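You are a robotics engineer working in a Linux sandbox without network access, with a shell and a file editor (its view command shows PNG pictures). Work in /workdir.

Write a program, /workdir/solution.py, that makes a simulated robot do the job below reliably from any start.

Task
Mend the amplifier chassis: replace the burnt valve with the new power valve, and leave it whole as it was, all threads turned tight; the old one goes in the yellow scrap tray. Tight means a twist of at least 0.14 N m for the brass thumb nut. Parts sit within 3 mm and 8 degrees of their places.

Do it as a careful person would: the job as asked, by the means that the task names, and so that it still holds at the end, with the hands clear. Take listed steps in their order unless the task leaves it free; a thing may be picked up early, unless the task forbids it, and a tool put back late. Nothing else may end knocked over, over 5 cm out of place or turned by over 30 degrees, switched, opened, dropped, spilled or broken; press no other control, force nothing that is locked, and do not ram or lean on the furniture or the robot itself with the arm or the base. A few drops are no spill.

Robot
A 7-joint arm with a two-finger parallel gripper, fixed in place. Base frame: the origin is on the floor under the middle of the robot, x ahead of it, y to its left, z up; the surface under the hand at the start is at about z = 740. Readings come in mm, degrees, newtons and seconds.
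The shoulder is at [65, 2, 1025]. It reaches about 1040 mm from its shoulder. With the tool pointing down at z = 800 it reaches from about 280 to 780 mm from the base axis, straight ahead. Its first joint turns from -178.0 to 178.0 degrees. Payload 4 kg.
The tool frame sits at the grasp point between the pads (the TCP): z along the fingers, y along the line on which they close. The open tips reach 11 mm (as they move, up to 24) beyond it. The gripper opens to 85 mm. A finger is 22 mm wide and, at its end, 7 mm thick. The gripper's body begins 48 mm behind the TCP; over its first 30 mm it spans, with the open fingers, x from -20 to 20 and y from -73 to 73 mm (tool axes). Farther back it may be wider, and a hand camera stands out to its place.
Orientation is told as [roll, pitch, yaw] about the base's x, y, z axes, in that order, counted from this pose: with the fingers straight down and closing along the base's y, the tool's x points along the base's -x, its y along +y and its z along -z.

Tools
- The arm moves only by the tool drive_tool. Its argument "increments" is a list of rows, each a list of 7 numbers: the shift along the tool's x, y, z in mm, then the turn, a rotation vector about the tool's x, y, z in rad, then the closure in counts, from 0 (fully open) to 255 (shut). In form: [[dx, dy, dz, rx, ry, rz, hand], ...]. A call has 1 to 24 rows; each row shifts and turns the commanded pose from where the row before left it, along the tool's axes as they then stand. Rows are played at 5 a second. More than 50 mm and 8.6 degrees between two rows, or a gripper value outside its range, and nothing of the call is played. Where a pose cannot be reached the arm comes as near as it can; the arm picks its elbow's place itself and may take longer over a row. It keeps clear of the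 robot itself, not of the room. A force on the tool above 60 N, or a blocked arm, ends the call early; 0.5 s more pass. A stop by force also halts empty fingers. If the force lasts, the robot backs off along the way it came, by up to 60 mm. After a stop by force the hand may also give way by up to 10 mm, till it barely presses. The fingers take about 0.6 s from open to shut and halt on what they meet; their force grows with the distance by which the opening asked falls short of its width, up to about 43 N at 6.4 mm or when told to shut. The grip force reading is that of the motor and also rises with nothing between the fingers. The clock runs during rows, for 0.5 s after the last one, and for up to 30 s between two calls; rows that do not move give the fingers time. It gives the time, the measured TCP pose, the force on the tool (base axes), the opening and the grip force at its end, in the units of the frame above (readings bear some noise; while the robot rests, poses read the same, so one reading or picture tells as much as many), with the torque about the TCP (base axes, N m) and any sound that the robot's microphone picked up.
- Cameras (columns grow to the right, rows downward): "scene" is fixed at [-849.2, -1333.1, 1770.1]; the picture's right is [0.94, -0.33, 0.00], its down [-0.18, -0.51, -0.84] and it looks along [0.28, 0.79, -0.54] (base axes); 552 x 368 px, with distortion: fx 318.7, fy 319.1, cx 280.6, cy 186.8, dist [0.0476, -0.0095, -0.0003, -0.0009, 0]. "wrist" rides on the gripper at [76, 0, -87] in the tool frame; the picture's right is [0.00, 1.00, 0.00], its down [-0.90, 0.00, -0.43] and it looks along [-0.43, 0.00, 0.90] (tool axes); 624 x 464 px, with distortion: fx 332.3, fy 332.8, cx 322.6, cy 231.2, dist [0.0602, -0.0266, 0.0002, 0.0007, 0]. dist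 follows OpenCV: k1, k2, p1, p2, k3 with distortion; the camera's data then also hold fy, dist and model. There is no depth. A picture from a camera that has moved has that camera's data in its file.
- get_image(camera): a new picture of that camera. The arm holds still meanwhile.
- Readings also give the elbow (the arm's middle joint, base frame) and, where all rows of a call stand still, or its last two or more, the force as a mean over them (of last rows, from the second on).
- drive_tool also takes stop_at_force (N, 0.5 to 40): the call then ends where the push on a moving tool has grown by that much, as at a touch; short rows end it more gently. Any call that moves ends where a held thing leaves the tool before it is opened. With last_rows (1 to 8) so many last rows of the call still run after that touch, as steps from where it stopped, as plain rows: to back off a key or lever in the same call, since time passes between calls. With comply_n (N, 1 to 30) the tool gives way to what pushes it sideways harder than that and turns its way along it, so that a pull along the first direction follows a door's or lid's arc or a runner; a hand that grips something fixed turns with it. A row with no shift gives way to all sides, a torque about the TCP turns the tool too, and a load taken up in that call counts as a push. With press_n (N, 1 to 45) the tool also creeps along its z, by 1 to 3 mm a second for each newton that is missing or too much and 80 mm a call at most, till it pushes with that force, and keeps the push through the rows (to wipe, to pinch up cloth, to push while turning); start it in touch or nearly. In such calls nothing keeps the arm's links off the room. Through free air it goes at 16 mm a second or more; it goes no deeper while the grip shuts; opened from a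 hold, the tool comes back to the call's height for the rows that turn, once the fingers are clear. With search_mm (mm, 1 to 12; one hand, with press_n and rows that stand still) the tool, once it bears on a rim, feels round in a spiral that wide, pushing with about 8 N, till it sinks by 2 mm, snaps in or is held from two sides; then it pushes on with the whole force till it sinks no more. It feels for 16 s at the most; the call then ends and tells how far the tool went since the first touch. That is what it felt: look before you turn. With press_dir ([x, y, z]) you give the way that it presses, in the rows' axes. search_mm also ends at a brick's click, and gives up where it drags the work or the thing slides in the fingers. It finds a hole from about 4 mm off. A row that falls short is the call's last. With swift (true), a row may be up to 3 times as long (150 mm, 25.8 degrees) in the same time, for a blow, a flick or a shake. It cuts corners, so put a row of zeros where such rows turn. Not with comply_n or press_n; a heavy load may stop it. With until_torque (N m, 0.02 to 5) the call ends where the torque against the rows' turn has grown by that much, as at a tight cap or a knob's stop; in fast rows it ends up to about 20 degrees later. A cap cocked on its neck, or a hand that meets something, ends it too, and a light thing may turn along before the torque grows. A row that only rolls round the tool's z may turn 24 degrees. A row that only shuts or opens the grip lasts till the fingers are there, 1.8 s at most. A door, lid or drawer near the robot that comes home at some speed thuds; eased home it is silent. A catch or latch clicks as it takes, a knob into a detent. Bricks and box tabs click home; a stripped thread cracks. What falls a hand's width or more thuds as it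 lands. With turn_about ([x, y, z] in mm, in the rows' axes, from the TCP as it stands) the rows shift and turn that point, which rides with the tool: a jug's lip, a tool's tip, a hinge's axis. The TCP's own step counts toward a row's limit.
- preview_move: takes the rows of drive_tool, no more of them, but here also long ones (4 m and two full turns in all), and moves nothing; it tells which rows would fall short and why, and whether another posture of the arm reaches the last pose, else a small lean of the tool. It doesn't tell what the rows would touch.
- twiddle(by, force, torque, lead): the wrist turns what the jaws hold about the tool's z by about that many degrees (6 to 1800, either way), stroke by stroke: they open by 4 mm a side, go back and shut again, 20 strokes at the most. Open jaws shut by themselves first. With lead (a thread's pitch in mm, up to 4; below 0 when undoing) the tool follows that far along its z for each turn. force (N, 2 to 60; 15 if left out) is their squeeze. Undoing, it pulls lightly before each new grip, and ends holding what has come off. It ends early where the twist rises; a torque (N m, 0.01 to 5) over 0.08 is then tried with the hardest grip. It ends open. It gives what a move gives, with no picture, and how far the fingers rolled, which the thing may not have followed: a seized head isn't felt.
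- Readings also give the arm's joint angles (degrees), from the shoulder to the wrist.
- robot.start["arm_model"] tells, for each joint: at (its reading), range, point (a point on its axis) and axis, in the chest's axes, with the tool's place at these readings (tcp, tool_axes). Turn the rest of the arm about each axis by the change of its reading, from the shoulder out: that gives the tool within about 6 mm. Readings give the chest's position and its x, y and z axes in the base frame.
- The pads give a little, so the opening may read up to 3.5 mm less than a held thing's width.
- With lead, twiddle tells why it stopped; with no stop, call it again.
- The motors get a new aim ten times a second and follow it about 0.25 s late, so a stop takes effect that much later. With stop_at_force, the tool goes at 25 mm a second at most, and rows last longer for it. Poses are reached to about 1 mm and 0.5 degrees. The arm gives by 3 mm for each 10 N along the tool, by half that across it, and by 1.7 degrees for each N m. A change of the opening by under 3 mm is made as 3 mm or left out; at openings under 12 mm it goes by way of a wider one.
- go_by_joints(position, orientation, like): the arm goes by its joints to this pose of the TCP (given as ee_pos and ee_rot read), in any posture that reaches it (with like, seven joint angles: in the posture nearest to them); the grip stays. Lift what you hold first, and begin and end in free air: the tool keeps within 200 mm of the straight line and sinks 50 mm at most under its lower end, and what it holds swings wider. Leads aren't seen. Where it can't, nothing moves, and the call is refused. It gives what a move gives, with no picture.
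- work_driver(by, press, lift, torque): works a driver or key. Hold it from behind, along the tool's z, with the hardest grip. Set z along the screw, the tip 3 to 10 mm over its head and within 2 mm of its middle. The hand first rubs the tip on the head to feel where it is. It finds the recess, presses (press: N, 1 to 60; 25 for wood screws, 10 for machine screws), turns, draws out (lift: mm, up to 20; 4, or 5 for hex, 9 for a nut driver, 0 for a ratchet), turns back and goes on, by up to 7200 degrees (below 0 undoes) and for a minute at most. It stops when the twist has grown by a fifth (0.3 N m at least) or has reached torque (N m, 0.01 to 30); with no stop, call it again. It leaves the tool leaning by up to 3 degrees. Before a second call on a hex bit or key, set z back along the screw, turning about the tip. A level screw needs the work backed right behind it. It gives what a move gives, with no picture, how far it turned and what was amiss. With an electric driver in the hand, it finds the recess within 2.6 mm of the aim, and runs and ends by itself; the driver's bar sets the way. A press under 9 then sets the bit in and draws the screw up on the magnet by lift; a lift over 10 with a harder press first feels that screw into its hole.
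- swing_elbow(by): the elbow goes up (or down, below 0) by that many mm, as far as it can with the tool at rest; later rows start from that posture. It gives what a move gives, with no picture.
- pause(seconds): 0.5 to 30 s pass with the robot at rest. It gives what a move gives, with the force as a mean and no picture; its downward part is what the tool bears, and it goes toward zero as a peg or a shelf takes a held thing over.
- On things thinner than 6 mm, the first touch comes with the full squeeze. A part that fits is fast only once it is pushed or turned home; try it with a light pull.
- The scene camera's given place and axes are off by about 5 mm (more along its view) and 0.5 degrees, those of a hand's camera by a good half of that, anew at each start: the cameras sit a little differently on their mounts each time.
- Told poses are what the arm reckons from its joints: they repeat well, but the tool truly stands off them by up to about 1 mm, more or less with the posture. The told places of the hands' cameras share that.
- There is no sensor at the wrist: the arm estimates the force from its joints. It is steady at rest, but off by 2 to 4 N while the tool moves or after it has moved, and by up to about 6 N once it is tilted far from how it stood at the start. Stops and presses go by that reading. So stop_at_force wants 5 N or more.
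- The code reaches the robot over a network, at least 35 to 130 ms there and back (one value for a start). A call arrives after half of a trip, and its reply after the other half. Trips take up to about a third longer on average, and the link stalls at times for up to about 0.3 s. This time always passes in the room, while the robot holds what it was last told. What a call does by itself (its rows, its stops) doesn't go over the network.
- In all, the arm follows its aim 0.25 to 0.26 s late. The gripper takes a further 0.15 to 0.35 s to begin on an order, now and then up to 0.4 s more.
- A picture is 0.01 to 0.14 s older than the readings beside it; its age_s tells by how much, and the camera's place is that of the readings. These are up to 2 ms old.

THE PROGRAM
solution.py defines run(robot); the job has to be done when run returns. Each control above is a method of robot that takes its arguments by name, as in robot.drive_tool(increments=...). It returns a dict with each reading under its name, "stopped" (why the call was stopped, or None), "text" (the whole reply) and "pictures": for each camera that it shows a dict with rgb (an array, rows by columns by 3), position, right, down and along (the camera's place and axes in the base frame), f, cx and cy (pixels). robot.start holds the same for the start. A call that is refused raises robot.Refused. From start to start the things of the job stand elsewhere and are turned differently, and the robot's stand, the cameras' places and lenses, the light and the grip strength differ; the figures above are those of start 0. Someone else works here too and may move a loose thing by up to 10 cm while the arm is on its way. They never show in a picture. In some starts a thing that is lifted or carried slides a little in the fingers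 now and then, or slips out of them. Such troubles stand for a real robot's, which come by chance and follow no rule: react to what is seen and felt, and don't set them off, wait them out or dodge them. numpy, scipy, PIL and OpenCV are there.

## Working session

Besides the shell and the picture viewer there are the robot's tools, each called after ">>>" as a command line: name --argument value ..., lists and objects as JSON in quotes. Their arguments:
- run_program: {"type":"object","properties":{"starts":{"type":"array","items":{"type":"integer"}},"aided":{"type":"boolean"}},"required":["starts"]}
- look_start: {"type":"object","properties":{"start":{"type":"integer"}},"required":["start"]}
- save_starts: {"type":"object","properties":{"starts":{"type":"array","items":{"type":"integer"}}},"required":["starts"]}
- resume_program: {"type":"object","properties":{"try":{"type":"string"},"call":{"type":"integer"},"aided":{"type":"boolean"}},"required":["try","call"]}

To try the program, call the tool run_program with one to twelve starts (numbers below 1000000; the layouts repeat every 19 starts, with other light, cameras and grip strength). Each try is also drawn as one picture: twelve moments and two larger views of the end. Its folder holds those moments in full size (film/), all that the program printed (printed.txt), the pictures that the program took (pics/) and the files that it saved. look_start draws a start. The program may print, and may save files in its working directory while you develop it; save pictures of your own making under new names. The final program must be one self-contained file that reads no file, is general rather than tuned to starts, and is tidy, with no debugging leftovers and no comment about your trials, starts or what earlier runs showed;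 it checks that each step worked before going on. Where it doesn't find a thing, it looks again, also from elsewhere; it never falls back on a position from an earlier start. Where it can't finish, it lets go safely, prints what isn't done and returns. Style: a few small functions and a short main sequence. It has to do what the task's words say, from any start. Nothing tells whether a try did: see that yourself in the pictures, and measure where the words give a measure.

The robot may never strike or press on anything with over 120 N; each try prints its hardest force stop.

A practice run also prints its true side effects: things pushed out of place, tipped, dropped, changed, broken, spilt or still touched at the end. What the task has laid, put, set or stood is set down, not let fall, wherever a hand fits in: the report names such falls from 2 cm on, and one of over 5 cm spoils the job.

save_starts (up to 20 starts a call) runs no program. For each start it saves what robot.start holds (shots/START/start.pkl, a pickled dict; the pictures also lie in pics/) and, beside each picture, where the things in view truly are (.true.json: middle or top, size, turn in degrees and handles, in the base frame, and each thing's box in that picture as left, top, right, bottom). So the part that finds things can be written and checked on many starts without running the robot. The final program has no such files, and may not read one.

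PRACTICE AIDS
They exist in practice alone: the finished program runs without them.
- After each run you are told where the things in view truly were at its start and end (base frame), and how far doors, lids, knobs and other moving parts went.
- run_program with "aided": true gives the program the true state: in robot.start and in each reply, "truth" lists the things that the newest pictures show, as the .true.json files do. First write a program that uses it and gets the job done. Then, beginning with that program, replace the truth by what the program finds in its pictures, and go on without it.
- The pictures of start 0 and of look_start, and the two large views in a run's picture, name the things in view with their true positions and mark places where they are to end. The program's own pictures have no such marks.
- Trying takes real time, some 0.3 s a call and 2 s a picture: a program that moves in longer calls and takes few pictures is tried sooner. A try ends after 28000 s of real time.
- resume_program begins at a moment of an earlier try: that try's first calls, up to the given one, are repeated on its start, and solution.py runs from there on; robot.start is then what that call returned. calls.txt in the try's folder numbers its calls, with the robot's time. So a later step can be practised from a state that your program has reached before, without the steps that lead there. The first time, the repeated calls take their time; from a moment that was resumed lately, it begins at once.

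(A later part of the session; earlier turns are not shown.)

```bash
cd /workdir && sed -n 1,420p solution_final1.py
```

```text
"""Replace the burnt valve of the amplifier chassis and close it up again.

Lengths are in mm and angles in degrees. A pose is a 4 x 4 matrix in the base frame.
"""
from contextlib import suppress
from dataclasses import dataclass
from functools import lru_cache, partial
from itertools import islice, product, takewhile
from operator import itemgetter

import cv2
import numpy as np
from scipy.optimize import least_squares
from scipy.spatial.transform import Rotation


class Failed(Exception):
    """A step that could not be done."""


class Missing(Failed):
    """A thing that is not to be found, or not to be reached where it lies."""


class Blocked(Failed):
    """A place to which the arm has no way."""


# ---------------------------------------------------------------- geometry

def shift(x=0.0, y=0.0, z=0.0):
    pose = np.eye(4)
    pose[:3, 3] = x, y, z
    return pose


def turn(axis, degrees):
    i, j = {"x": (1, 2), "y": (2, 0), "z": (0, 1)}[axis]
    c, s = np.cos(np.radians(degrees)), np.sin(np.radians(degrees))
    pose = np.eye(4)
    pose[i, i], pose[i, j], pose[j, i], pose[j, j] = c, -s, s, c
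    return pose


def flat(x, y, yaw=0.0, z=0.0):
    return shift(x, y, z) @ turn("z", yaw)


def twist(six):
    """The pose of a shift and a rotation vector."""
    pose = shift(*six[:3])
    pose[:3, :3] = Rotation.from_rotvec(six[3:], degrees=True).as_matrix()
    return pose


inv = np.linalg.inv
norm = np.linalg.norm
cost_of = itemgetter(0)


def unit(vectors):
    return vectors / (norm(vectors, axis=-1, keepdims=True) + 1e-9)


def dot(a, b):
    return np.sum(a * b, axis=-1)


def cross(a, b):
    return a[..., [1, 2, 0]] * b[..., [2, 0, 1]] - a[..., [2, 0, 1]] * b[..., [1, 2, 0]]


def place(pose, points):
    return np.asarray(points, float) @ pose[:3, :3].T + pose[:3, 3]


def wrap(degrees):
    return (degrees + 180) % 360 - 180


def bearing(vector):
    return np.degrees(np.arctan2(vector[1], vector[0]))


def yaw_of(pose):
    return bearing(pose[:2, 0])


def tilt_of(pose):
    return np.degrees(np.arccos(np.clip(pose[2, 2], -1, 1)))


def raised(pose, by):
    return shift(z=by) @ pose


def nudged(pose, six):
    """The pose shifted along and turned about the base's axes, as laid through its origin."""
    return shift(*pose[:3, 3]) @ twist(six) @ shift(*-pose[:3, 3]) @ pose


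def facing(pose, yaw):
    """The pose, or the same turned half round, whichever has its x nearer to the yaw."""
    return pose if abs(wrap(yaw_of(pose) - yaw)) <= 90 else pose @ turn("z", 180)


def gap(a, b):
    """Distance and angle between two poses."""
    step = inv(a) @ b
    return norm(step[:3, 3]), np.degrees(Rotation.from_matrix(step[:3, :3]).magnitude())


def between(a, b, part):
    step = inv(a) @ b
    return a @ twist(part * np.r_[step[:3, 3], Rotation.from_matrix(step[:3, :3]).as_rotvec(degrees=True)])


def circle(x, y, z, radius, count=36):
    angle = np.linspace(0, 2 * np.pi, count + 1)
    return np.c_[x + radius * np.cos(angle), y + radius * np.sin(angle), np.full(count + 1, z)]


def line(a, b, count=12):
    return np.linspace(a, b, count + 1)


def rectangle(x, y, z, length, width, count=12):
    """The four sides of a rectangle without their corners."""
    a, b, c, d = length / 2, width / 2, length / 2 - 4, width / 2 - 4
    return ([line((x - c, y + s, z), (x + c, y + s, z), count) for s in (-b, b)]
            + [line((x + s, y - d, z), (x + s, y + d, z), count) for s in (-a, a)])


# ---------------------------------------------------------------- the robot's shape and reach

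DOWN = turn("y", 180)
SHOULDER = np.array([60.0, 0.0, 1025.0])
UPPER_ARM, FOREARM, HAND = 420.7, 314.4, 309.5
JOINT_LOW = np.array([-175, -126, -175, 2, -175, -117, -175])
JOINT_HIGH = np.array([175, 126, 175, 145, 175, 117, 175])
MAST_HEAD = np.array([-10.0, 185.0, 1535.0])
CAMERA = shift(76, 0, -87) @ turn("y", -25.5)
OPEN = 85.3


def fingertip(opening):
    """How far the fingers reach beyond the TCP."""
    return np.sqrt(57.15 ** 2 - (opening / 2 - 5.2) ** 2) - 32.5


def finger_boxes(opening):
    """Pad, finger and links of both sides as (low, high) corners in the tool frame."""
    y, z = opening / 2, fingertip(opening)
    right = [((-11, y, z - 38), (11, y + 7.5, z)),
             ((-9, y + 6, z - 38), (9, y + 14, z - 14)),
             ((-14, y + 3, z - 52), (14, y + 16, z - 37)),
             ((-14, y + 3, z - 72), (14, y + 33, z - 44)),
             ((-20, y + 1, z - 72), (20, y + 14, z - 45))]
    return right + [((a[0], -b[1], a[2]), (b[0], -a[1], b[2])) for a, b in right]


def box_points(low, high, pitch):
    """Points all over the surface of a box."""
    axes = [np.linspace(a, b, int(np.ceil((b - a) / pitch)) + 1) for a, b in zip(low, high)]
    grid = np.stack(np.meshgrid(*axes), -1).reshape(-1, 3)
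    return grid[((grid == low) | (grid == high)).any(axis=1)]


@lru_cache(maxsize=None)
def hand_points(opening):
    """The surface of fingers, gripper body, camera and wrist in the tool frame."""
    bulk = [((-20, -68, -100), (20, 68, -48)), ((30, -32, -135), (102, 32, -76))]
    rings = [circle(0, 0, z, 40 if z > -140 else 50, 16) for z in range(-78, -370, -24)]
    return np.vstack([box_points(low, high, 6) for low, high in finger_boxes(opening)]
                     + [box_points(low, high, 16) for low, high in bulk] + rings)


def joint_angles(poses, swings):
    """Joint angles [swing, pose, joint] with the elbow swung aside from upright; NaN where out of reach."""
    poses, (_, y, z) = np.asarray(poses), np.eye(3)
    tool_y, tool_z = poses[:, :3, 1], poses[:, :3, 2]
    wrist = poses[:, :3, 3] - HAND * tool_z - SHOULDER
    far, out = norm(wrist, axis=1, keepdims=True), unit(wrist)
    along = (UPPER_ARM ** 2 - FOREARM ** 2 + far ** 2) / (2 * far)
    aside = np.sqrt(np.where(along < UPPER_ARM, UPPER_ARM ** 2 - along ** 2, np.nan))
    up = unit(z - out[:, 2:] * out)
    swing = np.radians(swings)[:, None, None]
    elbow = along * out + aside * (np.cos(swing) * up + np.sin(swing) * cross(out, up))
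    upper, fore = unit(elbow), unit(wrist - elbow)
    axis4 = unit(cross(upper, fore))
    axis2, axis6 = (axis * np.where(dot(axis, axis4) < 0, -1, 1)[..., None]
                    for axis in (unit(cross(z, upper)), unit(cross(fore, tool_z))))
    turns = ((y, axis2, z), (z, upper, axis2), (axis2, axis4, -upper), (upper, fore, axis4),
             (axis4, axis6, -fore), (fore, tool_z, axis6), (axis6, -tool_y, -tool_z))
    return np.degrees(np.stack([np.arctan2(dot(cross(a, b), axis), dot(a, b)) for a, b, axis in turns], -1))


def tool_pose(q):
    return (shift(*SHOULDER) @ turn("z", q[0]) @ turn("y", q[1]) @ turn("z", -q[2]) @ shift(z=UPPER_ARM)
            @ turn("y", q[3]) @ turn("z", -q[4]) @ shift(z=FOREARM)
            @ turn("y", q[5]) @ turn("z", 180 - q[6]) @ shift(z=HAND))


def mast_room(q):
    """How far the elbow keeps off the head of the robot's mast."""
    side, lean = np.radians(q[..., 0]), np.radians(q[..., 1])
    upper = np.stack([np.sin(lean) * np.cos(side), np.sin(lean) * np.sin(side), np.cos(lean)], -1)
    return norm(SHOULDER + UPPER_ARM * upper - MAST_HEAD, axis=-1) - 180


def posture(poses):
    """The least strained way through neighbouring poses: its strain (inf if none) and its joint angles."""
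    swings = np.arange(-40, 41, 10)
    q = joint_angles(poses, swings)
    margin = np.nan_to_num(np.minimum(q - JOINT_LOW, JOINT_HIGH - q)).min(axis=1)
    jump = np.nan_to_num(np.abs(np.diff(q, axis=1, prepend=q[:, :1]))).max(axis=(1, 2))
    bend, room = (np.nan_to_num(values).min(axis=1) for values in (np.abs(q[..., 5]), mast_room(q)))
    strain = (np.abs(swings) / 25 + np.sum(np.clip(1 - margin / 30, 0, 1) ** 2, axis=1) * 4
              + np.clip(1 - bend / 20, 0, 1) * 2 + np.clip(1 - room / 40, 0, 1) * 2)
    strain[(margin.min(axis=1) < 6) | (jump > 50) | (room < 0)] = np.inf
    return strain.min(), q[np.argmin(strain)]


def steps_between(a, b, length=25, angle=8):
    far, turned = gap(a, b)
    count = max(1, int(np.ceil(max(far / length, turned / angle))))
    return [between(a, b, i / count) for i in range(count + 1)]


def corner_distance(a, b):
    return np.where((a > 0) & (b > 0), np.hypot(a, b), np.maximum(a, b))


@dataclass
class Solid:
    """An upright obstacle: a rectangle around the pose, grown by a radius, up to a height."""
    pose: np.ndarray
    half: tuple
    top: float
    radius: float = 0.0

    def aside(self, points):
        x, y = np.abs((points[:, :2] - self.pose[:2, 3]) @ self.pose[:2, :2]).T
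        return corner_distance(x - self.half[0], y - self.half[1]) - self.radius

    def distance(self, points):
        return corner_distance(self.aside(points), points[:, 2] - self.top)


def clearance(pose, points, solids):
    """The least distance, counted up to 40 mm, from points that ride with the pose to the solids."""
    points, least = place(pose, points), 40.0
    points = np.asfortranarray(points[points[:, 2] < max((solid.top for solid in solids), default=0) + least])
    low, high = points.min(axis=0, initial=np.inf), points.max(axis=0, initial=-np.inf)
    for solid in solids:
        x, y, span = *solid.pose[:2, 3], sum(solid.half) + solid.radius + least
        if low[2] < solid.top + least and max(low[0] - x, x - high[0], low[1] - y, y - high[1]) < span:
            least = solid.distance(points).min(initial=least)
    return least


# ---------------------------------------------------------------- the things of the job

TABLE, MAT, BLOCK_TOP, TRAY_FLOOR, TRAY_RIM = 740.0, 750.0, 766.5, 754.0, 774.0
PLATE, SOCKET_TOP, GUARD_TOP, STUD_TOP = 805.0, 810.0, 893.0, 908.0
GUARD_HEIGHT, NUT_HEIGHT = 17.0, 13.0
NUT_TOP = GUARD_TOP + NUT_HEIGHT
SOCKET_X = 28.0
STUDS = {"left nut": -70.0, "right nut": 70.0}
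BLOCK_ON_BOARD = shift(205, 60, BLOCK_TOP - MAT)
CLEAR_HEIGHT = STUD_TOP + 25
BACK = shift(z=-55)
PITCH, THREAD, SWING, TIGHT = 1.0, 6.3, 239.0, 0.25

# Board and chassis have x to the right and y to the back; the chassis has its origin between the studs.
# Nut and guard have their origin in their top face. A valve has it under its base, z up, the stripe toward -y.
LYING = turn("y", 92) @ shift(z=-31)
PIN_HOLES = place(turn("z", 22.5), circle(0, 0, 0, 8.7, 8)[:8])
USUAL = {"guard": np.eye(4), "nut": np.eye(4), "valve": LYING}
RESTING = {"guard": GUARD_HEIGHT, "nut": NUT_HEIGHT, "valve": 15.1}
WIDTH = {"guard": 46, "nut": 21, "valve": 28}
OPENING = {"guard": 59, "nut": 34, "valve": 36}
GRIP_HEIGHT = {"guard": 7, "nut": 13}
POINTS = {"guard": box_points((-84, -23, -GUARD_HEIGHT), (84, 23, 0), 12),
          "nut": np.vstack([circle(0, 0, z, r, 16) for z, r in ((0, 10.8), (-9, 10.8), (-NUT_HEIGHT, 6.5))]),
          "valve": np.vstack([circle(0, 0, z, r, 12) for z, r in
                              ((-14, 4), (-10, 10), (0, 15.4), (21, 15.4), (35, 14), (50, 14), (64, 14), (76, 5))])}


def kind_of(name):
    return name.split()[-1]


def is_upright(pose):
    return tilt_of(pose) < 45


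def askew(name, pose):
    """By how much a thing is tilted from the way it usually lies."""
    return abs(tilt_of(pose) - tilt_of(USUAL[kind_of(name)]))


def lowest(name, pose):
    return place(pose, POINTS[kind_of(name)])[:, 2].min()


def board_solids(board):
    """The mat, and the leaflet that leans back behind it."""
    leaflet = [Solid(board @ shift(12, 275 + 19 * i), (225, 105), 780 + 33 * i) for i in range(8)]
    return [Solid(board, (303, 148), MAT), *leaflet]


def block_solids(block):
    return [Solid(block, (23, 23), BLOCK_TOP, 3)]


def chassis_solids(chassis):
    """Body, transformers, lamp and knobs; cans, posts and studs."""
    boxes = [(0, 30, (130, 70), PLATE), (-86, 72, (38, 29), 867), (90, 72, (33, 28), 862),
             (-100, -42, (7, 2.5), 790), *[(x, -48, (9, 7.5), 792) for x in (-50, -8, 34)]]
    rounds = [(-14, 72, 863, 17.5), (30, 72, 857, 11.5),
              *[(x, 0, top, radius) for x in STUDS.values() for top, radius in ((GUARD_TOP, 5.5), (STUD_TOP, 3.5))]]
    return ([Solid(chassis @ shift(x, y), half, top) for x, y, half, top in boxes]
            + [Solid(chassis @ shift(x, y), (0, 0), top, radius) for x, y, top, radius in rounds])


def tray_solids(tray):
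    return ([Solid(tray, (65, 50), TRAY_FLOOR)]
            + [Solid(tray @ shift(x=x), (2, 50), TRAY_RIM) for x in (-63, 63)]
            + [Solid(tray @ shift(y=y), (65, 2), TRAY_RIM) for y in (-48, 48)])


def part_solids(kind, radius, pose):
    """The ground plan of a part that lies anyhow, with its corners rounded."""
    points = place(pose, POINTS[kind])
    middle, size, yaw = cv2.minAreaRect(np.float32(points[:, :2]))
    return [Solid(flat(*middle, yaw), np.maximum(np.array(size) / 2 - radius, 0), points[:, 2].max(), radius)]


class Bench(dict):
    """The poses of the things, by name, as last seen or left."""
    shapes = {"board": board_solids, "block": block_solids, "tray": tray_solids, "chassis": chassis_solids,
              "guard": partial(part_solids, "guard", 0), "nut": partial(part_solids, "nut", 11),
              "valve": partial(part_solids, "valve", 15.5)}

    def solids(self, but=None):
        return [Solid(np.eye(4), (2000, 2000), TABLE)] + [
            solid for name, pose in self.items() if name != but for solid in self.shapes[kind_of(name)](pose)]

    def things(self, but=None, floor=TRAY_FLOOR):
        """The solids that stand over the floors."""
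        return [solid for solid in self.solids(but) if solid.top > floor]

    def buried(self, starts, ends, but=None):
        """For straight lines, the length that lies within things."""
        points = np.linspace(starts, ends, 41)[1:]
        inside = np.any([solid.distance(points.reshape(-1, 3)) < -1 for solid in self.solids(but)], axis=0)
        return inside.reshape(points.shape[:-1]).mean(axis=0) * norm(points[-1] - starts, axis=-1)

    def rest(self, name, pose, below=np.inf):
        """A part's pose let straight down, or up, onto whatever is lower than that height."""
        points = place(pose, POINTS[kind_of(name)])
        return raised(pose, max(np.max(solid.top - points[solid.aside(points) < 0, 2], initial=-np.inf)
                                for solid in self.solids(name) if solid.top < max(below, TABLE + 1)))

    def bears(self, name, pose):
        """Whether a part could rest at this pose, neither in the air nor sunk into something."""
        return abs(clearance(pose, POINTS[kind_of(name)], self.solids(name))) < 9

    def on_chassis(self, x, height):
        return self["chassis"] @ shift(x, 0, height - PLATE)

    def seat(self, name):
        """Where a part sits on the chassis; for a valve, the socket beside the good one."""
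        if kind_of(name) == "valve":
            good = place(inv(self["chassis"]), self["good valve"][:3, 3])
            return self.on_chassis(-SOCKET_X * np.sign(good[0]), SOCKET_TOP)
        return self.on_chassis(0, GUARD_TOP) if name == "guard" else self.on_chassis(STUDS[name], NUT_TOP)

    def is_mounted(self, name):
        """Whether a part is on its seat, the new valve the right way round, or a nut at least on its stud."""
        off = inv(self.seat(name)) @ self[name]
        return (norm(off[:2, 3]) < 4 and abs(off[2, 3]) < (THREAD + 3 if name in STUDS else 4) and tilt_of(off) < 10
                and (name != "new valve" or abs(yaw_of(off)) < 8))


def pieces(*curves):
    """An outline: the curves cut into straight pieces [piece, end, axis]."""
    return np.vstack([np.stack([curve[:-1], curve[1:]], axis=1) for curve in curves])


def unhidden(outline, eye, inside):
    """The pieces of an outline that the eye sees past the body for which inside(x, y, z) holds."""
    middles = outline.mean(axis=1)
    rays = middles + unit(eye - middles) * np.arange(1.0, 40.0)[:, None, None]
    return outline[~inside(*rays.T).any(axis=1)]


def flanks(eye, radius, low, high, count=6):
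    """The two lines that bound an upright cylinder for the eye."""
    angle = np.degrees(np.arccos(radius / max(norm(eye[:2]), 1.05 * radius)))
    return [place(turn("z", bearing(eye) + side), line((radius, 0, low), (radius, 0, high), count))
            for side in (-angle, angle)]


def nut_outline(eye):
    """Head, collar and bore."""
    outline = pieces(circle(0, 0, 0, 10.8), circle(0, 0, -9, 10.8), circle(0, 0, -NUT_HEIGHT, 6.5, 20),
                     circle(0, 0, 0, 3.2, 12), circle(0, 0, -NUT_HEIGHT, 3.2, 12),
                     *flanks(eye, 10.8, -8.5, -0.5, 4), *flanks(eye, 6.5, -12.5, -9.5, 2))
    return unhidden(outline, eye, lambda x, y, z: (np.hypot(x, y) < np.where(z > -8.9, 10.6, 6.3))
                    & (np.abs(z + NUT_HEIGHT / 2) < 6.4))


def guard_outline(eye):
    """A channel of thin sheet with slots and two holes in its face, which don't show from the side."""
    face = 0 if eye[2] > 0 else -1.6
    slots = [line((x + side, -12, face), (x + side, 12, face), 2) for x in range(-45, 46, 10) for side in (-2, 2)]
    holes = [circle(x, 0, face, 3.4, 10) for x in STUDS.values()]
    ends = [line((x, -19, face), (x, 19, face), 8) for x in (-84, 84)]
```

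```bash
cd /workdir && sed -n 420,900p solution_final1.py
```

```text
    ends = [line((x, -19, face), (x, 19, face), 8) for x in (-84, 84)]
    walls = [place(shift(y=y) @ turn("x", 90), side) for y in (-23, 23) for side in rectangle(0, -8.5, 0, 168, 17)]
    outline = pieces(*ends, *walls, *(slots + holes if abs(eye[2]) > norm(eye) / 3 else []))
    return unhidden(outline, eye, lambda x, y, z: (np.abs(x) < 83.5) & (np.abs(y) < 22.5) & (np.abs(z + 8.5) < 8.4)
                    & ((z > -1.5) | (np.abs(y) > 21)))


def socket_outline(eye):
    return pieces(circle(0, 0, 0, 3.9, 16), *[circle(x, y, 0, 1.35, 6) for x, y, _ in PIN_HOLES])


def chassis_outline(eye):
    """The edges of the plate that the transformers don't hide, and the tops of the two cans."""
    return pieces(line((-126, -40, 0), (126, -40, 0), 30), line((-40, 100, 0), (50, 100, 0), 8),
                  *[line((x, -36, 0), (x, 45, 0), 14) for x in (-130, 130)],
                  circle(-14, 72, 58, 15.4, 20), circle(30, 72, 52, 9.4, 12))


def block_outline(eye):
    return pieces(*rectangle(0, 0, 0, 52, 52, 8), circle(0, 0, 0, 10.6, 24))


def valve_outline(eye, burnt=False):
    """Base, dome and mica discs of a valve; a burnt one shows its glass instead of the discs."""
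    far = norm(eye[:2])
    angle = np.linspace(-1, 1, 13)[:, None]

    def arc(radius, z, span):
        return radius * (np.cos(angle * span) * (1, 0, 0) + np.sin(angle * span) * (0, 1, 0)) + (0, 0, z)

    sight = np.array([far, 0, (eye[2] - 64.2) * 13.7 / 11.9])
    toward, near = unit(sight), 13.7 / norm(sight)
    rim = np.cos(angle * 1.57) * (-toward[2], 0, toward[0]) + np.sin(angle * 1.57) * (0, 1, 0)
    dome = (near * toward + np.sqrt(1 - near ** 2) * rim) * (13.7, 13.7, 11.9) + (0, 0, 64.2)
    glass = flanks((far, 0), 13.8, 26, 58) if burnt else [arc(12.3, 28.5, 0.8), arc(12.3, 58, 0.8)]
    outline = pieces(*flanks((far, 0), 15.3, 2, 19), arc(15.3, 0.1, 1.3), arc(15.3, 20.3, 1.3), *glass, dome)
    return place(turn("z", bearing(eye)), outline)


# ---------------------------------------------------------------- pictures

def balanced(rgb):
    """A picture without its colour cast, as judged from what is nearly grey in it."""
    tints = (rgb + 8) / (rgb[..., 1:2] + 8)
    grey = np.vstack([tints[np.abs(tints - 1).max(axis=2) < 0.14], (1, 1, 1)])
    return np.float32((rgb + 8) / np.median(grey, axis=0) - 8)


class View:
    """A picture of the hand camera, corrected for its mounting error and blank where the blinds hide the bench."""

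    def __init__(self, picture, mount, blinds):
        self.rgb = balanced(cv2.GaussianBlur(picture["rgb"].astype(np.float32), (0, 0), 0.7))
        self.told = shift(*picture["position"])
        self.told[:3, :3] = Rotation.from_matrix(
            np.c_[picture["right"], picture["down"], picture["along"]]).as_matrix()
        self.focal = np.array([picture["f"], picture.get("fy", picture["f"])])
        self.centre = np.array([picture["cx"], picture["cy"]])
        self.lens = picture.get("dist", np.zeros(5))
        self.camera = self.told @ twist(mount)
        hidden = np.zeros(self.rgb.shape[:2], np.uint8)
        for points in blinds:
            cv2.fillConvexPoly(hidden, cv2.convexHull(np.int32(np.round(self.pixels(points)))), 1)
        self.rgb[cv2.dilate(hidden, np.ones((5, 5))) > 0] = np.nan

    def pixels(self, points, camera=None):
        local = place(inv(self.camera if camera is None else camera), points)
        xy = np.clip(local[..., :2] / np.maximum(local[..., 2:], 1.0), -1.6, 1.6)
        x, y = xy[..., 0], xy[..., 1]
        k1, k2, p1, p2, k3 = self.lens
        r2 = x * x + y * y
        bent = xy * (1 + r2 * (k1 + r2 * (k2 + r2 * k3)))[..., None]
        bent += np.stack([2 * p1 * x * y + p2 * (r2 + 2 * x * x), p1 * (r2 + 2 * y * y) + 2 * p2 * x * y], -1)
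        return bent * self.focal + self.centre

    def at_pixels(self, pixels):
        """The colours at a 2-D array of pixels; NaN outside the picture and where it is blank."""
        return cv2.remap(self.rgb, np.float32(pixels), None, cv2.INTER_LINEAR,
                         borderMode=cv2.BORDER_CONSTANT, borderValue=(np.nan,) * 3)

    def colours(self, points):
        return self.at_pixels(self.pixels(points))


def nearest_edges(view, outline, reach):
    """For each piece of an outline: its normal, how far along it the strongest near edge lies, and its strength."""
    a, b = view.pixels(outline).transpose(1, 0, 2)
    normal = unit((b - a)[:, ::-1] * (1, -1))
    steps = np.arange(-reach - 0.75, reach + 0.76, 0.25)
    profile = np.mean([view.at_pixels((a + (b - a) * part)[:, None] + steps[:, None] * normal[:, None])
                       for part in (0.2, 0.5, 0.8)], axis=0)
    profile = np.sqrt(profile + 4)
    slope = np.nan_to_num(norm(profile[:, 4:] - profile[:, :-4], axis=2))
    peak = (slope[:, 1:-1] >= slope[:, :-2]) & (slope[:, 1:-1] > slope[:, 2:])
    steps, slope = steps[3:-3], slope[:, 1:-1] * peak
    best = np.argmax(slope * np.exp(-0.5 * (steps / reach) ** 2), axis=1)
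    seen = np.isfinite(profile).all(axis=(1, 2))
    return normal, steps[best], np.where(seen, slope[np.arange(len(best)), best], np.nan)


def edge_pulls(view, outline, poses, reach):
    """For each piece of the outline at the first pose: the way to its edge, its weight, and its way at the others."""
    shape = outline(place(inv(poses[0]), view.camera[:3, 3]))
    normal, miss, strength = nearest_edges(view, place(poses[0], shape), reach)
    across = np.array([dot(view.pixels(place(pose, shape.mean(axis=1))), normal) for pose in poses])
    return np.c_[miss, strength, (across[1:] - across[0]).T]


def fit_edges(views, outline, guess, axes, numbers):
    """Shift and turn a pose along the axes till its outline lies on edges; also gives the share of it that does."""
    count = len(axes)
    for reach in (12, 8, 5, 5, 3, 2, 1.5)[numbers.any() * 2:]:
        poses = [nudged(guess, (numbers + nudge) @ axes) for nudge in (np.zeros(count), *(np.eye(count) / 10))]
        pulls = np.nan_to_num(np.vstack([edge_pulls(view, outline, poses, reach) for view in views]))
        miss, trust, slope, step = pulls[:, 0], np.clip(pulls[:, 1] / 0.8, 0, 1), pulls[:, 2:] * 10, np.zeros(count)
        for _ in range(6):
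            weighted = slope.T * trust / (1 + trust * (2 * (slope @ step - miss) / reach) ** 2) ** 1.4
            step = np.linalg.solve(weighted @ slope + np.eye(count), weighted @ miss - numbers)
        numbers = numbers + step
    pose = nudged(guess, numbers @ axes)
    strength = np.concatenate([edge_pulls(view, outline, [pose], 1)[:, 1] for view in views])
    return pose, np.sum(strength > 0.25) / max(np.isfinite(strength).sum(), 0.4 * len(strength))


def fit_pose(views, outline, guesses, leeway, possible=lambda pose: True):
    """The best possible fit near any of the guesses, within a leeway of shifts and turns (0: fixed), and its match."""
    axes = np.diag(leeway)[np.flatnonzero(leeway)]
    best, most = guesses[0], 0
    for start in [np.zeros(len(axes)), *(0.6 * np.eye(len(axes))), *(-0.6 * np.eye(len(axes)))]:
        for guess in guesses:
            pose, quality = fit_edges(views, outline, guess, axes, start)
            if quality > most + 0.03 and possible(pose):
                best, most = pose, quality
        if most > 0.85:
            break
    return best, most


def grid(half, pitch):
    axis = np.arange(-(half // pitch), half // pitch + 1) * float(pitch)
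    return np.meshgrid(axis, axis)


def contrast(values, spread, full):
    """How far each value lies over those around it, from -1 to 1; 0 where nothing is seen."""
    seen = np.isfinite(values)
    mean = (cv2.GaussianBlur(np.nan_to_num(values), (0, 0), spread)
            / (cv2.GaussianBlur(np.float32(seen), (0, 0), spread) + 1e-6))
    return np.nan_to_num(np.clip((values - mean) / full, -1, 1))


def band(x, y, half_x, half_y, inner, outer):
    """1 where a point lies between two distances from the border of a rectangle (inside is below 0)."""
    out = np.maximum(np.abs(x) - half_x, np.abs(y) - half_y)
    return 1.0 * ((out >= inner) & (out < outer))


def ring(x, y, inner, outer):
    return 1.0 * ((np.hypot(x, y) >= inner) & (np.hypot(x, y) < outer))


@dataclass
class Kind:
    """How a thing looks from above: its outline, and colour features with where they are high or low around it."""
    name: str
    outline: object
    cues: list
    size: float
    pitch: float
    yaws: range
    distance: float
    least: float
    quality: float = 0.5
    leeway: tuple = (10, 10, 0, 0, 0, 5)
    rests: tuple = ()

    def search(self, view, plane, half):
        """The matches on a level plane, within half of its origin, as (score, pose) from the best one down."""
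        x, y = grid(half + self.size, self.pitch)
        colours = np.log(view.colours(place(plane, np.dstack([x, y, 0 * x]))) + 8).transpose(2, 0, 1)
        features = [np.float32(feature(*colours)) for feature, _ in self.cues]
        u, v = grid(self.size, self.pitch)
        best, best_yaw = np.full(x.shape, -1.0), np.zeros(x.shape)
        for yaw in self.yaws:
            c, s = np.cos(np.radians(yaw)), np.sin(np.radians(yaw))
            score = np.min([correlate(feature, weights(c * u + s * v, c * v - s * u))
                            for feature, (_, weights) in zip(features, self.cues)], axis=0)
            best_yaw[score > best] = yaw
            best = np.maximum(best, score)
        best[np.maximum(np.abs(x), np.abs(y)) > half] = -1
        while True:
            at = np.unravel_index(np.argmax(best), best.shape)
            yield best[at], plane @ flat(x[at], y[at], best_yaw[at])
            best[np.hypot(x - x[at], y - y[at]) < max(self.size / 5, 15)] = -1

    def matches(self, view, plane, half):
        return islice(takewhile(lambda match: match[0] > self.least, self.search(view, plane, half)), 12)

    def sight(self, view, guess, half):
        """The thing's pose within half of the guess and level with it, or None."""
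        best, most = None, 0
        for score, pose in islice(self.matches(view, guess, half), 4):
            pose = facing(pose, yaw_of(guess)) if self.yaws.stop == 180 else pose
            pose, quality = fit_pose([view], self.outline, [pose], self.leeway)
            pose[2, 3] = guess[2, 3]
            if quality > self.quality and score + quality > most:
                best, most = pose, score + quality
        return best


def correlate(feature, weights):
    weights = np.where(weights > 0, weights / weights.clip(0).sum(), weights / (-weights).clip(0).sum()) / 2
    return cv2.filter2D(feature, -1, np.float32(weights), borderType=cv2.BORDER_CONSTANT)


def warm(r, g, b):
    return contrast(np.minimum(r - b, 0.5) + 0.3 * g.clip(4.2), 6, 0.1)


def yellow(r, g, b):
    return contrast(2 * g - b - 0.5 * r, 10, 0.25)


def red(r, g, b):
    return contrast(r - g, 12, 0.15)


def holds(margin):
    """1 where a test of colour is passed by a margin of 1, and -1 where it is failed so or nothing is seen."""
    return np.nan_to_num(np.clip(margin, -1, 1), nan=-1)


def brown(r, g, b):
    return holds(np.minimum((0.13 - np.abs(r - g - 0.2)) / 0.05, (r - 2 * g + b + 0.04) / 0.04))


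def rusty(r, g, b):
    return holds((0.2 - np.abs(r - g - 0.42)) / 0.08)


def brassy(r, g, b):
    return holds((g - b + 1.2 * np.clip(g - 5.2, 0, None) - 0.4) / 0.1)


def white(r, g, b):
    return holds((b - 4.85) / 0.3)


def dark(r, g, b):
    disc = cv2.getStructuringElement(cv2.MORPH_ELLIPSE, (21, 21))
    spots = cv2.morphologyEx(cv2.medianBlur(np.nan_to_num(g), 3), cv2.MORPH_BLACKHAT, disc)
    return np.clip(spots / 0.3 - 0.5, 0, 2) * np.nan_to_num(np.clip((0.5 - r + b) / 0.2, 0, 1))


BOARD = Kind("board", lambda eye: pieces(*rectangle(0, 0, 0, 602, 292, 30)),
             [(warm, lambda x, y: band(x, y, 301, 146, 0, 30) - band(x, y, 301, 146, -30, 0))],
             385, 6, range(0, 180, 2), 560, 0.4, leeway=(10, 10, 6, 0, 0, 5))
CHASSIS = Kind("chassis", chassis_outline,
               [(warm, lambda x, y: (band(x, y - 30, 130, 70, -12, 0) - band(x, y - 30, 130, 70, 3, 15)) * (y < 40)),
                (lambda r, g, b: contrast(r + g - b, 12, 0.3),
                 lambda x, y: band(x, y - 15, 120, 15, -15, 0) - band(np.abs(x) - 92, y - 72, 28, 18, -18, 0))],
               190, 3, range(0, 360, 3), 330, 0.2, 0.72, (10, 10, 5, 0, 0, 5))
BLOCK = Kind("block", block_outline, [(warm, lambda x, y: band(x, y, 26, 26, -8, 0) - band(x, y, 26, 26, 2, 8))],
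             50, 2, range(-10, 11, 2), 220, 0.3)
TRAY = Kind("tray", lambda eye: pieces(*rectangle(0, 0, 0, 129, 99)),
            [(yellow, lambda x, y: band(x, y, 65, 50, -12, 0) - band(x, y, 65, 50, 3, 18))],
            110, 3, range(0, 180, 3), 300, 0.4, 0.75, (10, 10, 5, 0, 0, 5))
SOCKET = Kind("socket", socket_outline,
              [(lambda r, g, b: contrast(g, 10, 0.3), lambda x, y: ring(x, y, 5.5, 15) - ring(x, y, 0, 3.5))],
              16, 0.5, range(1), 180, 0.3, leeway=(5, 5, 0, 0, 0, 0))
GUARD = Kind("guard", guard_outline, [(red, lambda x, y: band(x, y, 84, 23, -9, 0) - band(x, y, 84, 23, 2, 12))],
             104, 2, range(0, 180, 2), 250, 0.25, 0.6,
             rests=tuple(turn("y", pitch) @ turn("x", roll) @ shift(z=GUARD_HEIGHT / 2)
                         for pitch in range(-45, 46, 15) for roll in (0, 90, 180, 270)))
NUT = Kind("nut", nut_outline, [(brassy, lambda x, y: ring(x, y, 3.5, 9) - ring(x, y, 13, 17))],
           20, 1, range(1), 180, 0.45, 0.68, (5, 5, 0, 0, 0, 0),
           tuple(turn("z", yaw) @ turn("y", tilt) @ shift(z=NUT_HEIGHT / 2)
                 for yaw, tilt in [(0, 0), (0, 180), *product(range(0, 360, 30), (47, 90))]))
VALVE_RESTS = tuple(turn("y", pitch) @ LYING for pitch in range(-39, 40, 13))
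SPARE = Kind("new valve", valve_outline,
             [(brown, lambda x, y: band(x + 21, y, 10, 15, -12, 0) - band(x - 10, y, 18, 10, -12, 0)
               - band(x + 21, y, 10, 15, 3, 9) * (np.abs(y) > 15)),
              (dark, lambda x, y: ring(x - 32, y, 0, 13) * (x > 33) - ring(x - 32, y, 17, 24) * (x > 28)
               - band(x - 14, y, 11, 8, -12, 0))],
             60, 1.5, range(0, 360, 4), 220, 0.35, 0.65, rests=VALVE_RESTS)
BURNT = Kind("burnt valve", partial(valve_outline, burnt=True),
             [(rusty, lambda x, y: band(x - 11, y, 20, 12, -12, 0) - band(x - 11, y, 20, 13, 2, 10)),
              (white, lambda x, y: ring(x - 32, y, 0, 11) * (x > 34) - band(x - 10, y, 18, 10, -12, 0))],
             60, 1.5, range(0, 360, 4), 220, 0.45, 0.6, rests=VALVE_RESTS)
PARTS = {"guard": GUARD, "new valve": SPARE, "burnt valve": BURNT, **dict.fromkeys(STUDS, NUT)}


def with_stripe(view, valve):
    """The upright valve's pose turned so that its white stripe points along -y; None if the stripe is not in sight."""
    eye = bearing(place(inv(valve), view.camera[:3, 3]))
    angles = eye + np.arange(-90.0, 91.0)
    around = 15.4 * np.c_[np.cos(np.radians(angles)), np.sin(np.radians(angles)), 0 * angles]
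    blue = np.median(view.colours(place(valve, [around + (0, 0, z) for z in range(4, 17)]))[..., 2], axis=0)
    blue = np.nan_to_num(blue, nan=255)
    ratio = (blue[14:-14] + 8) / (np.maximum(blue[:-28], blue[28:]) + 8)
    at = np.argmax(ratio)
    if not 1.6 < ratio[at] or np.isnan(view.colours(place(valve, [[around[at + 14] + (0, 0, 10)]]))).any():
        return None
    window = slice(at, at + 29)
    weights = np.clip(blue[window] - (blue[at + 14] + max(blue[at], blue[at + 28])) / 2, 0, None)
    return valve @ turn("z", np.average(angles[window], weights=weights) + 90)


# ---------------------------------------------------------------- moving the arm

def hand(yaw, tilt=0.0):
    """The hand with its camera looking along yaw; a tilt above 0 leans it so that the camera comes up."""
    return turn("z", yaw) @ turn("y", tilt) @ DOWN


def outward(pose):
    return bearing(pose[:3, 3] - SHOULDER)


def viewpoint(target, distance, yaw, slant):
    """The tool pose that shows the target a little above the picture's middle, clear of the fingers."""
    return shift(*target) @ hand(yaw, -slant) @ inv(CAMERA @ turn("y", 8) @ shift(z=distance))


def unlike(a, b):
    """How far two postures differ, leaving out turns of two joints in line that cancel."""
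    d = a - b
    return max(abs(d[0] - d[2]), abs(d[0]) / 3, abs(d[1]), abs(d[4] + d[6]), abs(d[4]) / 2, abs(d[5]))


def higher(q):
    """Two postures that lead up from this one: the shoulder raised, then the hand upright high over the bench."""
    roll = np.clip(q[6] + q[4] * np.cos(np.radians(q[5])), -165, 165)
    ways = [q - (0, 14, 0, 0, 0, 0, 0), np.array([min(outward(tool_pose(q)), 50), 15, 0, 75, 0, 90, roll])]
    return [angles if mast_room(angles) > 0 else q for angles in ways]


class Arm:
    """The robot, what it holds, and moves that keep clear of the things on the bench."""

    def __init__(self, robot, bench):
        self.robot, self.state, self.bench = robot, robot.start, bench
        self.aim, self.opening = self.pose, self.width
        self.mount = np.zeros(6)
        self.load = self.held = None
        self.whim, self.dice = 0, np.random.default_rng(0)

    @property
    def pose(self):
        pose = shift(*self.state["ee_pos"])
        pose[:3, :3] = Rotation.from_euler("xyz", self.state["ee_rot"], degrees=True).as_matrix()
        return pose @ DOWN

    @property
    def width(self):
        return self.state["gripper_width"]

    @property
    def joints(self):
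        return np.array(self.state["joint angles"])

    @property
    def carried(self):
        return self.pose @ self.held

    def carrying(self, pose):
        """The tool pose that brings the load to this pose."""
        return pose @ inv(self.held)

    def note(self, reply):
        self.state = reply
        far, turned = gap(self.aim, self.pose)
        stopped = reply["stopped"] or ""
        if stopped or far > 8 or turned > 4:
            self.aim = self.pose
        if self.load and ("left the tool" in stopped or self.width < 7):
            name, self.load = self.load, None
            self.bench[name] = self.bench.rest(name, self.carried)
            raise Failed(f"the {name} slipped out of the fingers")
        return stopped

    def row(self, step=np.eye(4), opening=None):
        turned = Rotation.from_matrix(step[:3, :3]).as_rotvec()
        opening = min(self.opening if opening is None else opening, OPEN)
        return [*step[:3, 3].tolist(), *turned.tolist(), round(255 * (1 - opening / OPEN))]

    def move(self, pose, step=35, **options):
        """Go in a straight line; tells why it stopped early, if it did."""
        way = steps_between(self.aim, pose, step)
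        for part in (way[i:i + 25] for i in range(0, len(way) - 1, 24)):
            rows, self.aim = [self.row(inv(a) @ b) for a, b in zip(part, part[1:])], part[-1]
            stopped = self.note(self.robot.drive_tool(increments=rows, **options))
            if stopped:
                return stopped
        return ""

    def settle(self, pose):
        """Go to a near pose in free air exactly: a move by joints leaves no error from earlier rows."""
        self.move(pose, 15)
        self.by_joints(pose, self.joints, 0)

    def press(self, force, **options):
        """Push straight down with that force, then rest where the push has led; tells what was felt and heard."""
        down = (-self.pose[2, :3]).tolist()
        reply = self.robot.drive_tool(increments=[self.row()] * 8, press_n=force, press_dir=down, **options)
        self.note(reply)
        self.by_joints(self.pose, self.joints, 0)
        return reply["text"]

    def spin(self, sense):
        """Turn a nut by one swing of the wrist (sense 1 tightens, -1 undoes), following its thread."""
        roll, lead = turn("z", sense * SWING / 10), shift(z=sense * PITCH * SWING / 360)
        rows = [self.row(step, 0) for step in [np.eye(4)] + [roll] * 10]
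        rows += [self.row(step) for step in [np.eye(4), lead] + [inv(roll)] * 10]
        self.aim = self.aim @ lead
        if self.note(self.robot.drive_tool(increments=rows)):
            raise Failed("the hand was stopped while it turned a nut")

    def twiddle(self, by, **options):
        stopped = self.note(self.robot.twiddle(by=by, lead=PITCH * np.sign(by).item(), force=25, **options))
        self.aim = self.pose
        return stopped

    def grip(self, opening):
        self.opening = opening
        self.note(self.robot.drive_tool(increments=[self.row()] * 2))

    def hold(self, name, pose):
        self.bench.pop(name, None)
        self.load, self.held = name, inv(self.pose) @ pose

    def release(self):
        """Open a little and leave the load where it is."""
        self.bench[self.load], self.load = self.carried, None
        self.grip(self.width + 9)
        self.draw_back()

    def draw_back(self):
        self.move(self.aim @ BACK, 15)

    def look(self, past_load=False):
        """Take a picture, with the fingers blanked out, and the load too if that is not to be seen."""
        picture = self.robot.get_image(camera="wrist")["pictures"]["wrist"]
        blinds = [list(product(*zip(low, high))) for low, high in finger_boxes(self.width)]
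        blinds += self.load_points() if past_load else []
        return View(picture, self.mount, [place(self.pose, points) for points in blinds])

    def load_points(self):
        return [place(self.held, POINTS[kind_of(self.load)])] if self.load else []

    def points(self):
        return np.vstack([hand_points(round(self.width)), *self.load_points()])

    def is_free(self, poses, points, room, but=None):
        solids = self.bench.solids(but)
        return all(clearance(pose, points, solids) >= room for pose in poses)

    def room(self, pose):
        return clearance(pose, self.points(), self.bench.solids())

    def rise(self, pose):
        return max(0, CLEAR_HEIGHT - place(pose, self.points())[:, 2].min())

    def gate(self, pose):
        """The pose over everything from which this one is reached in a straight line; None if there is none."""
        points, here, rise = self.points(), self.room(pose) - 0.5, self.rise(pose)
        inward = unit((SHOULDER - pose[:3, 3]) * (1, 1, 0))
        for room, back in product((8, 3), (0, 40, 80, 130, 180, 240)):
            gate = raised(shift(*back * inward) @ pose, rise)
            way = steps_between(gate, pose, 2.5 * room)
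            if np.isfinite(posture(way)[0]) and self.is_free(way, points, min(room, here)):
                return gate
        return None

    def effort(self, tool, kind):
        """How hard it is to bring the fingers, open for a kind of thing, to this pose; inf if it can't be done."""
        way, fingers, things = [tool @ BACK, tool], hand_points(OPENING[kind]), self.bench.things()
        strain = posture(way)[0]
        return strain if np.isfinite(strain) and all(clearance(pose, fingers, things) > 4 for pose in way) else np.inf

    def choose(self, options, room, but=None):
```

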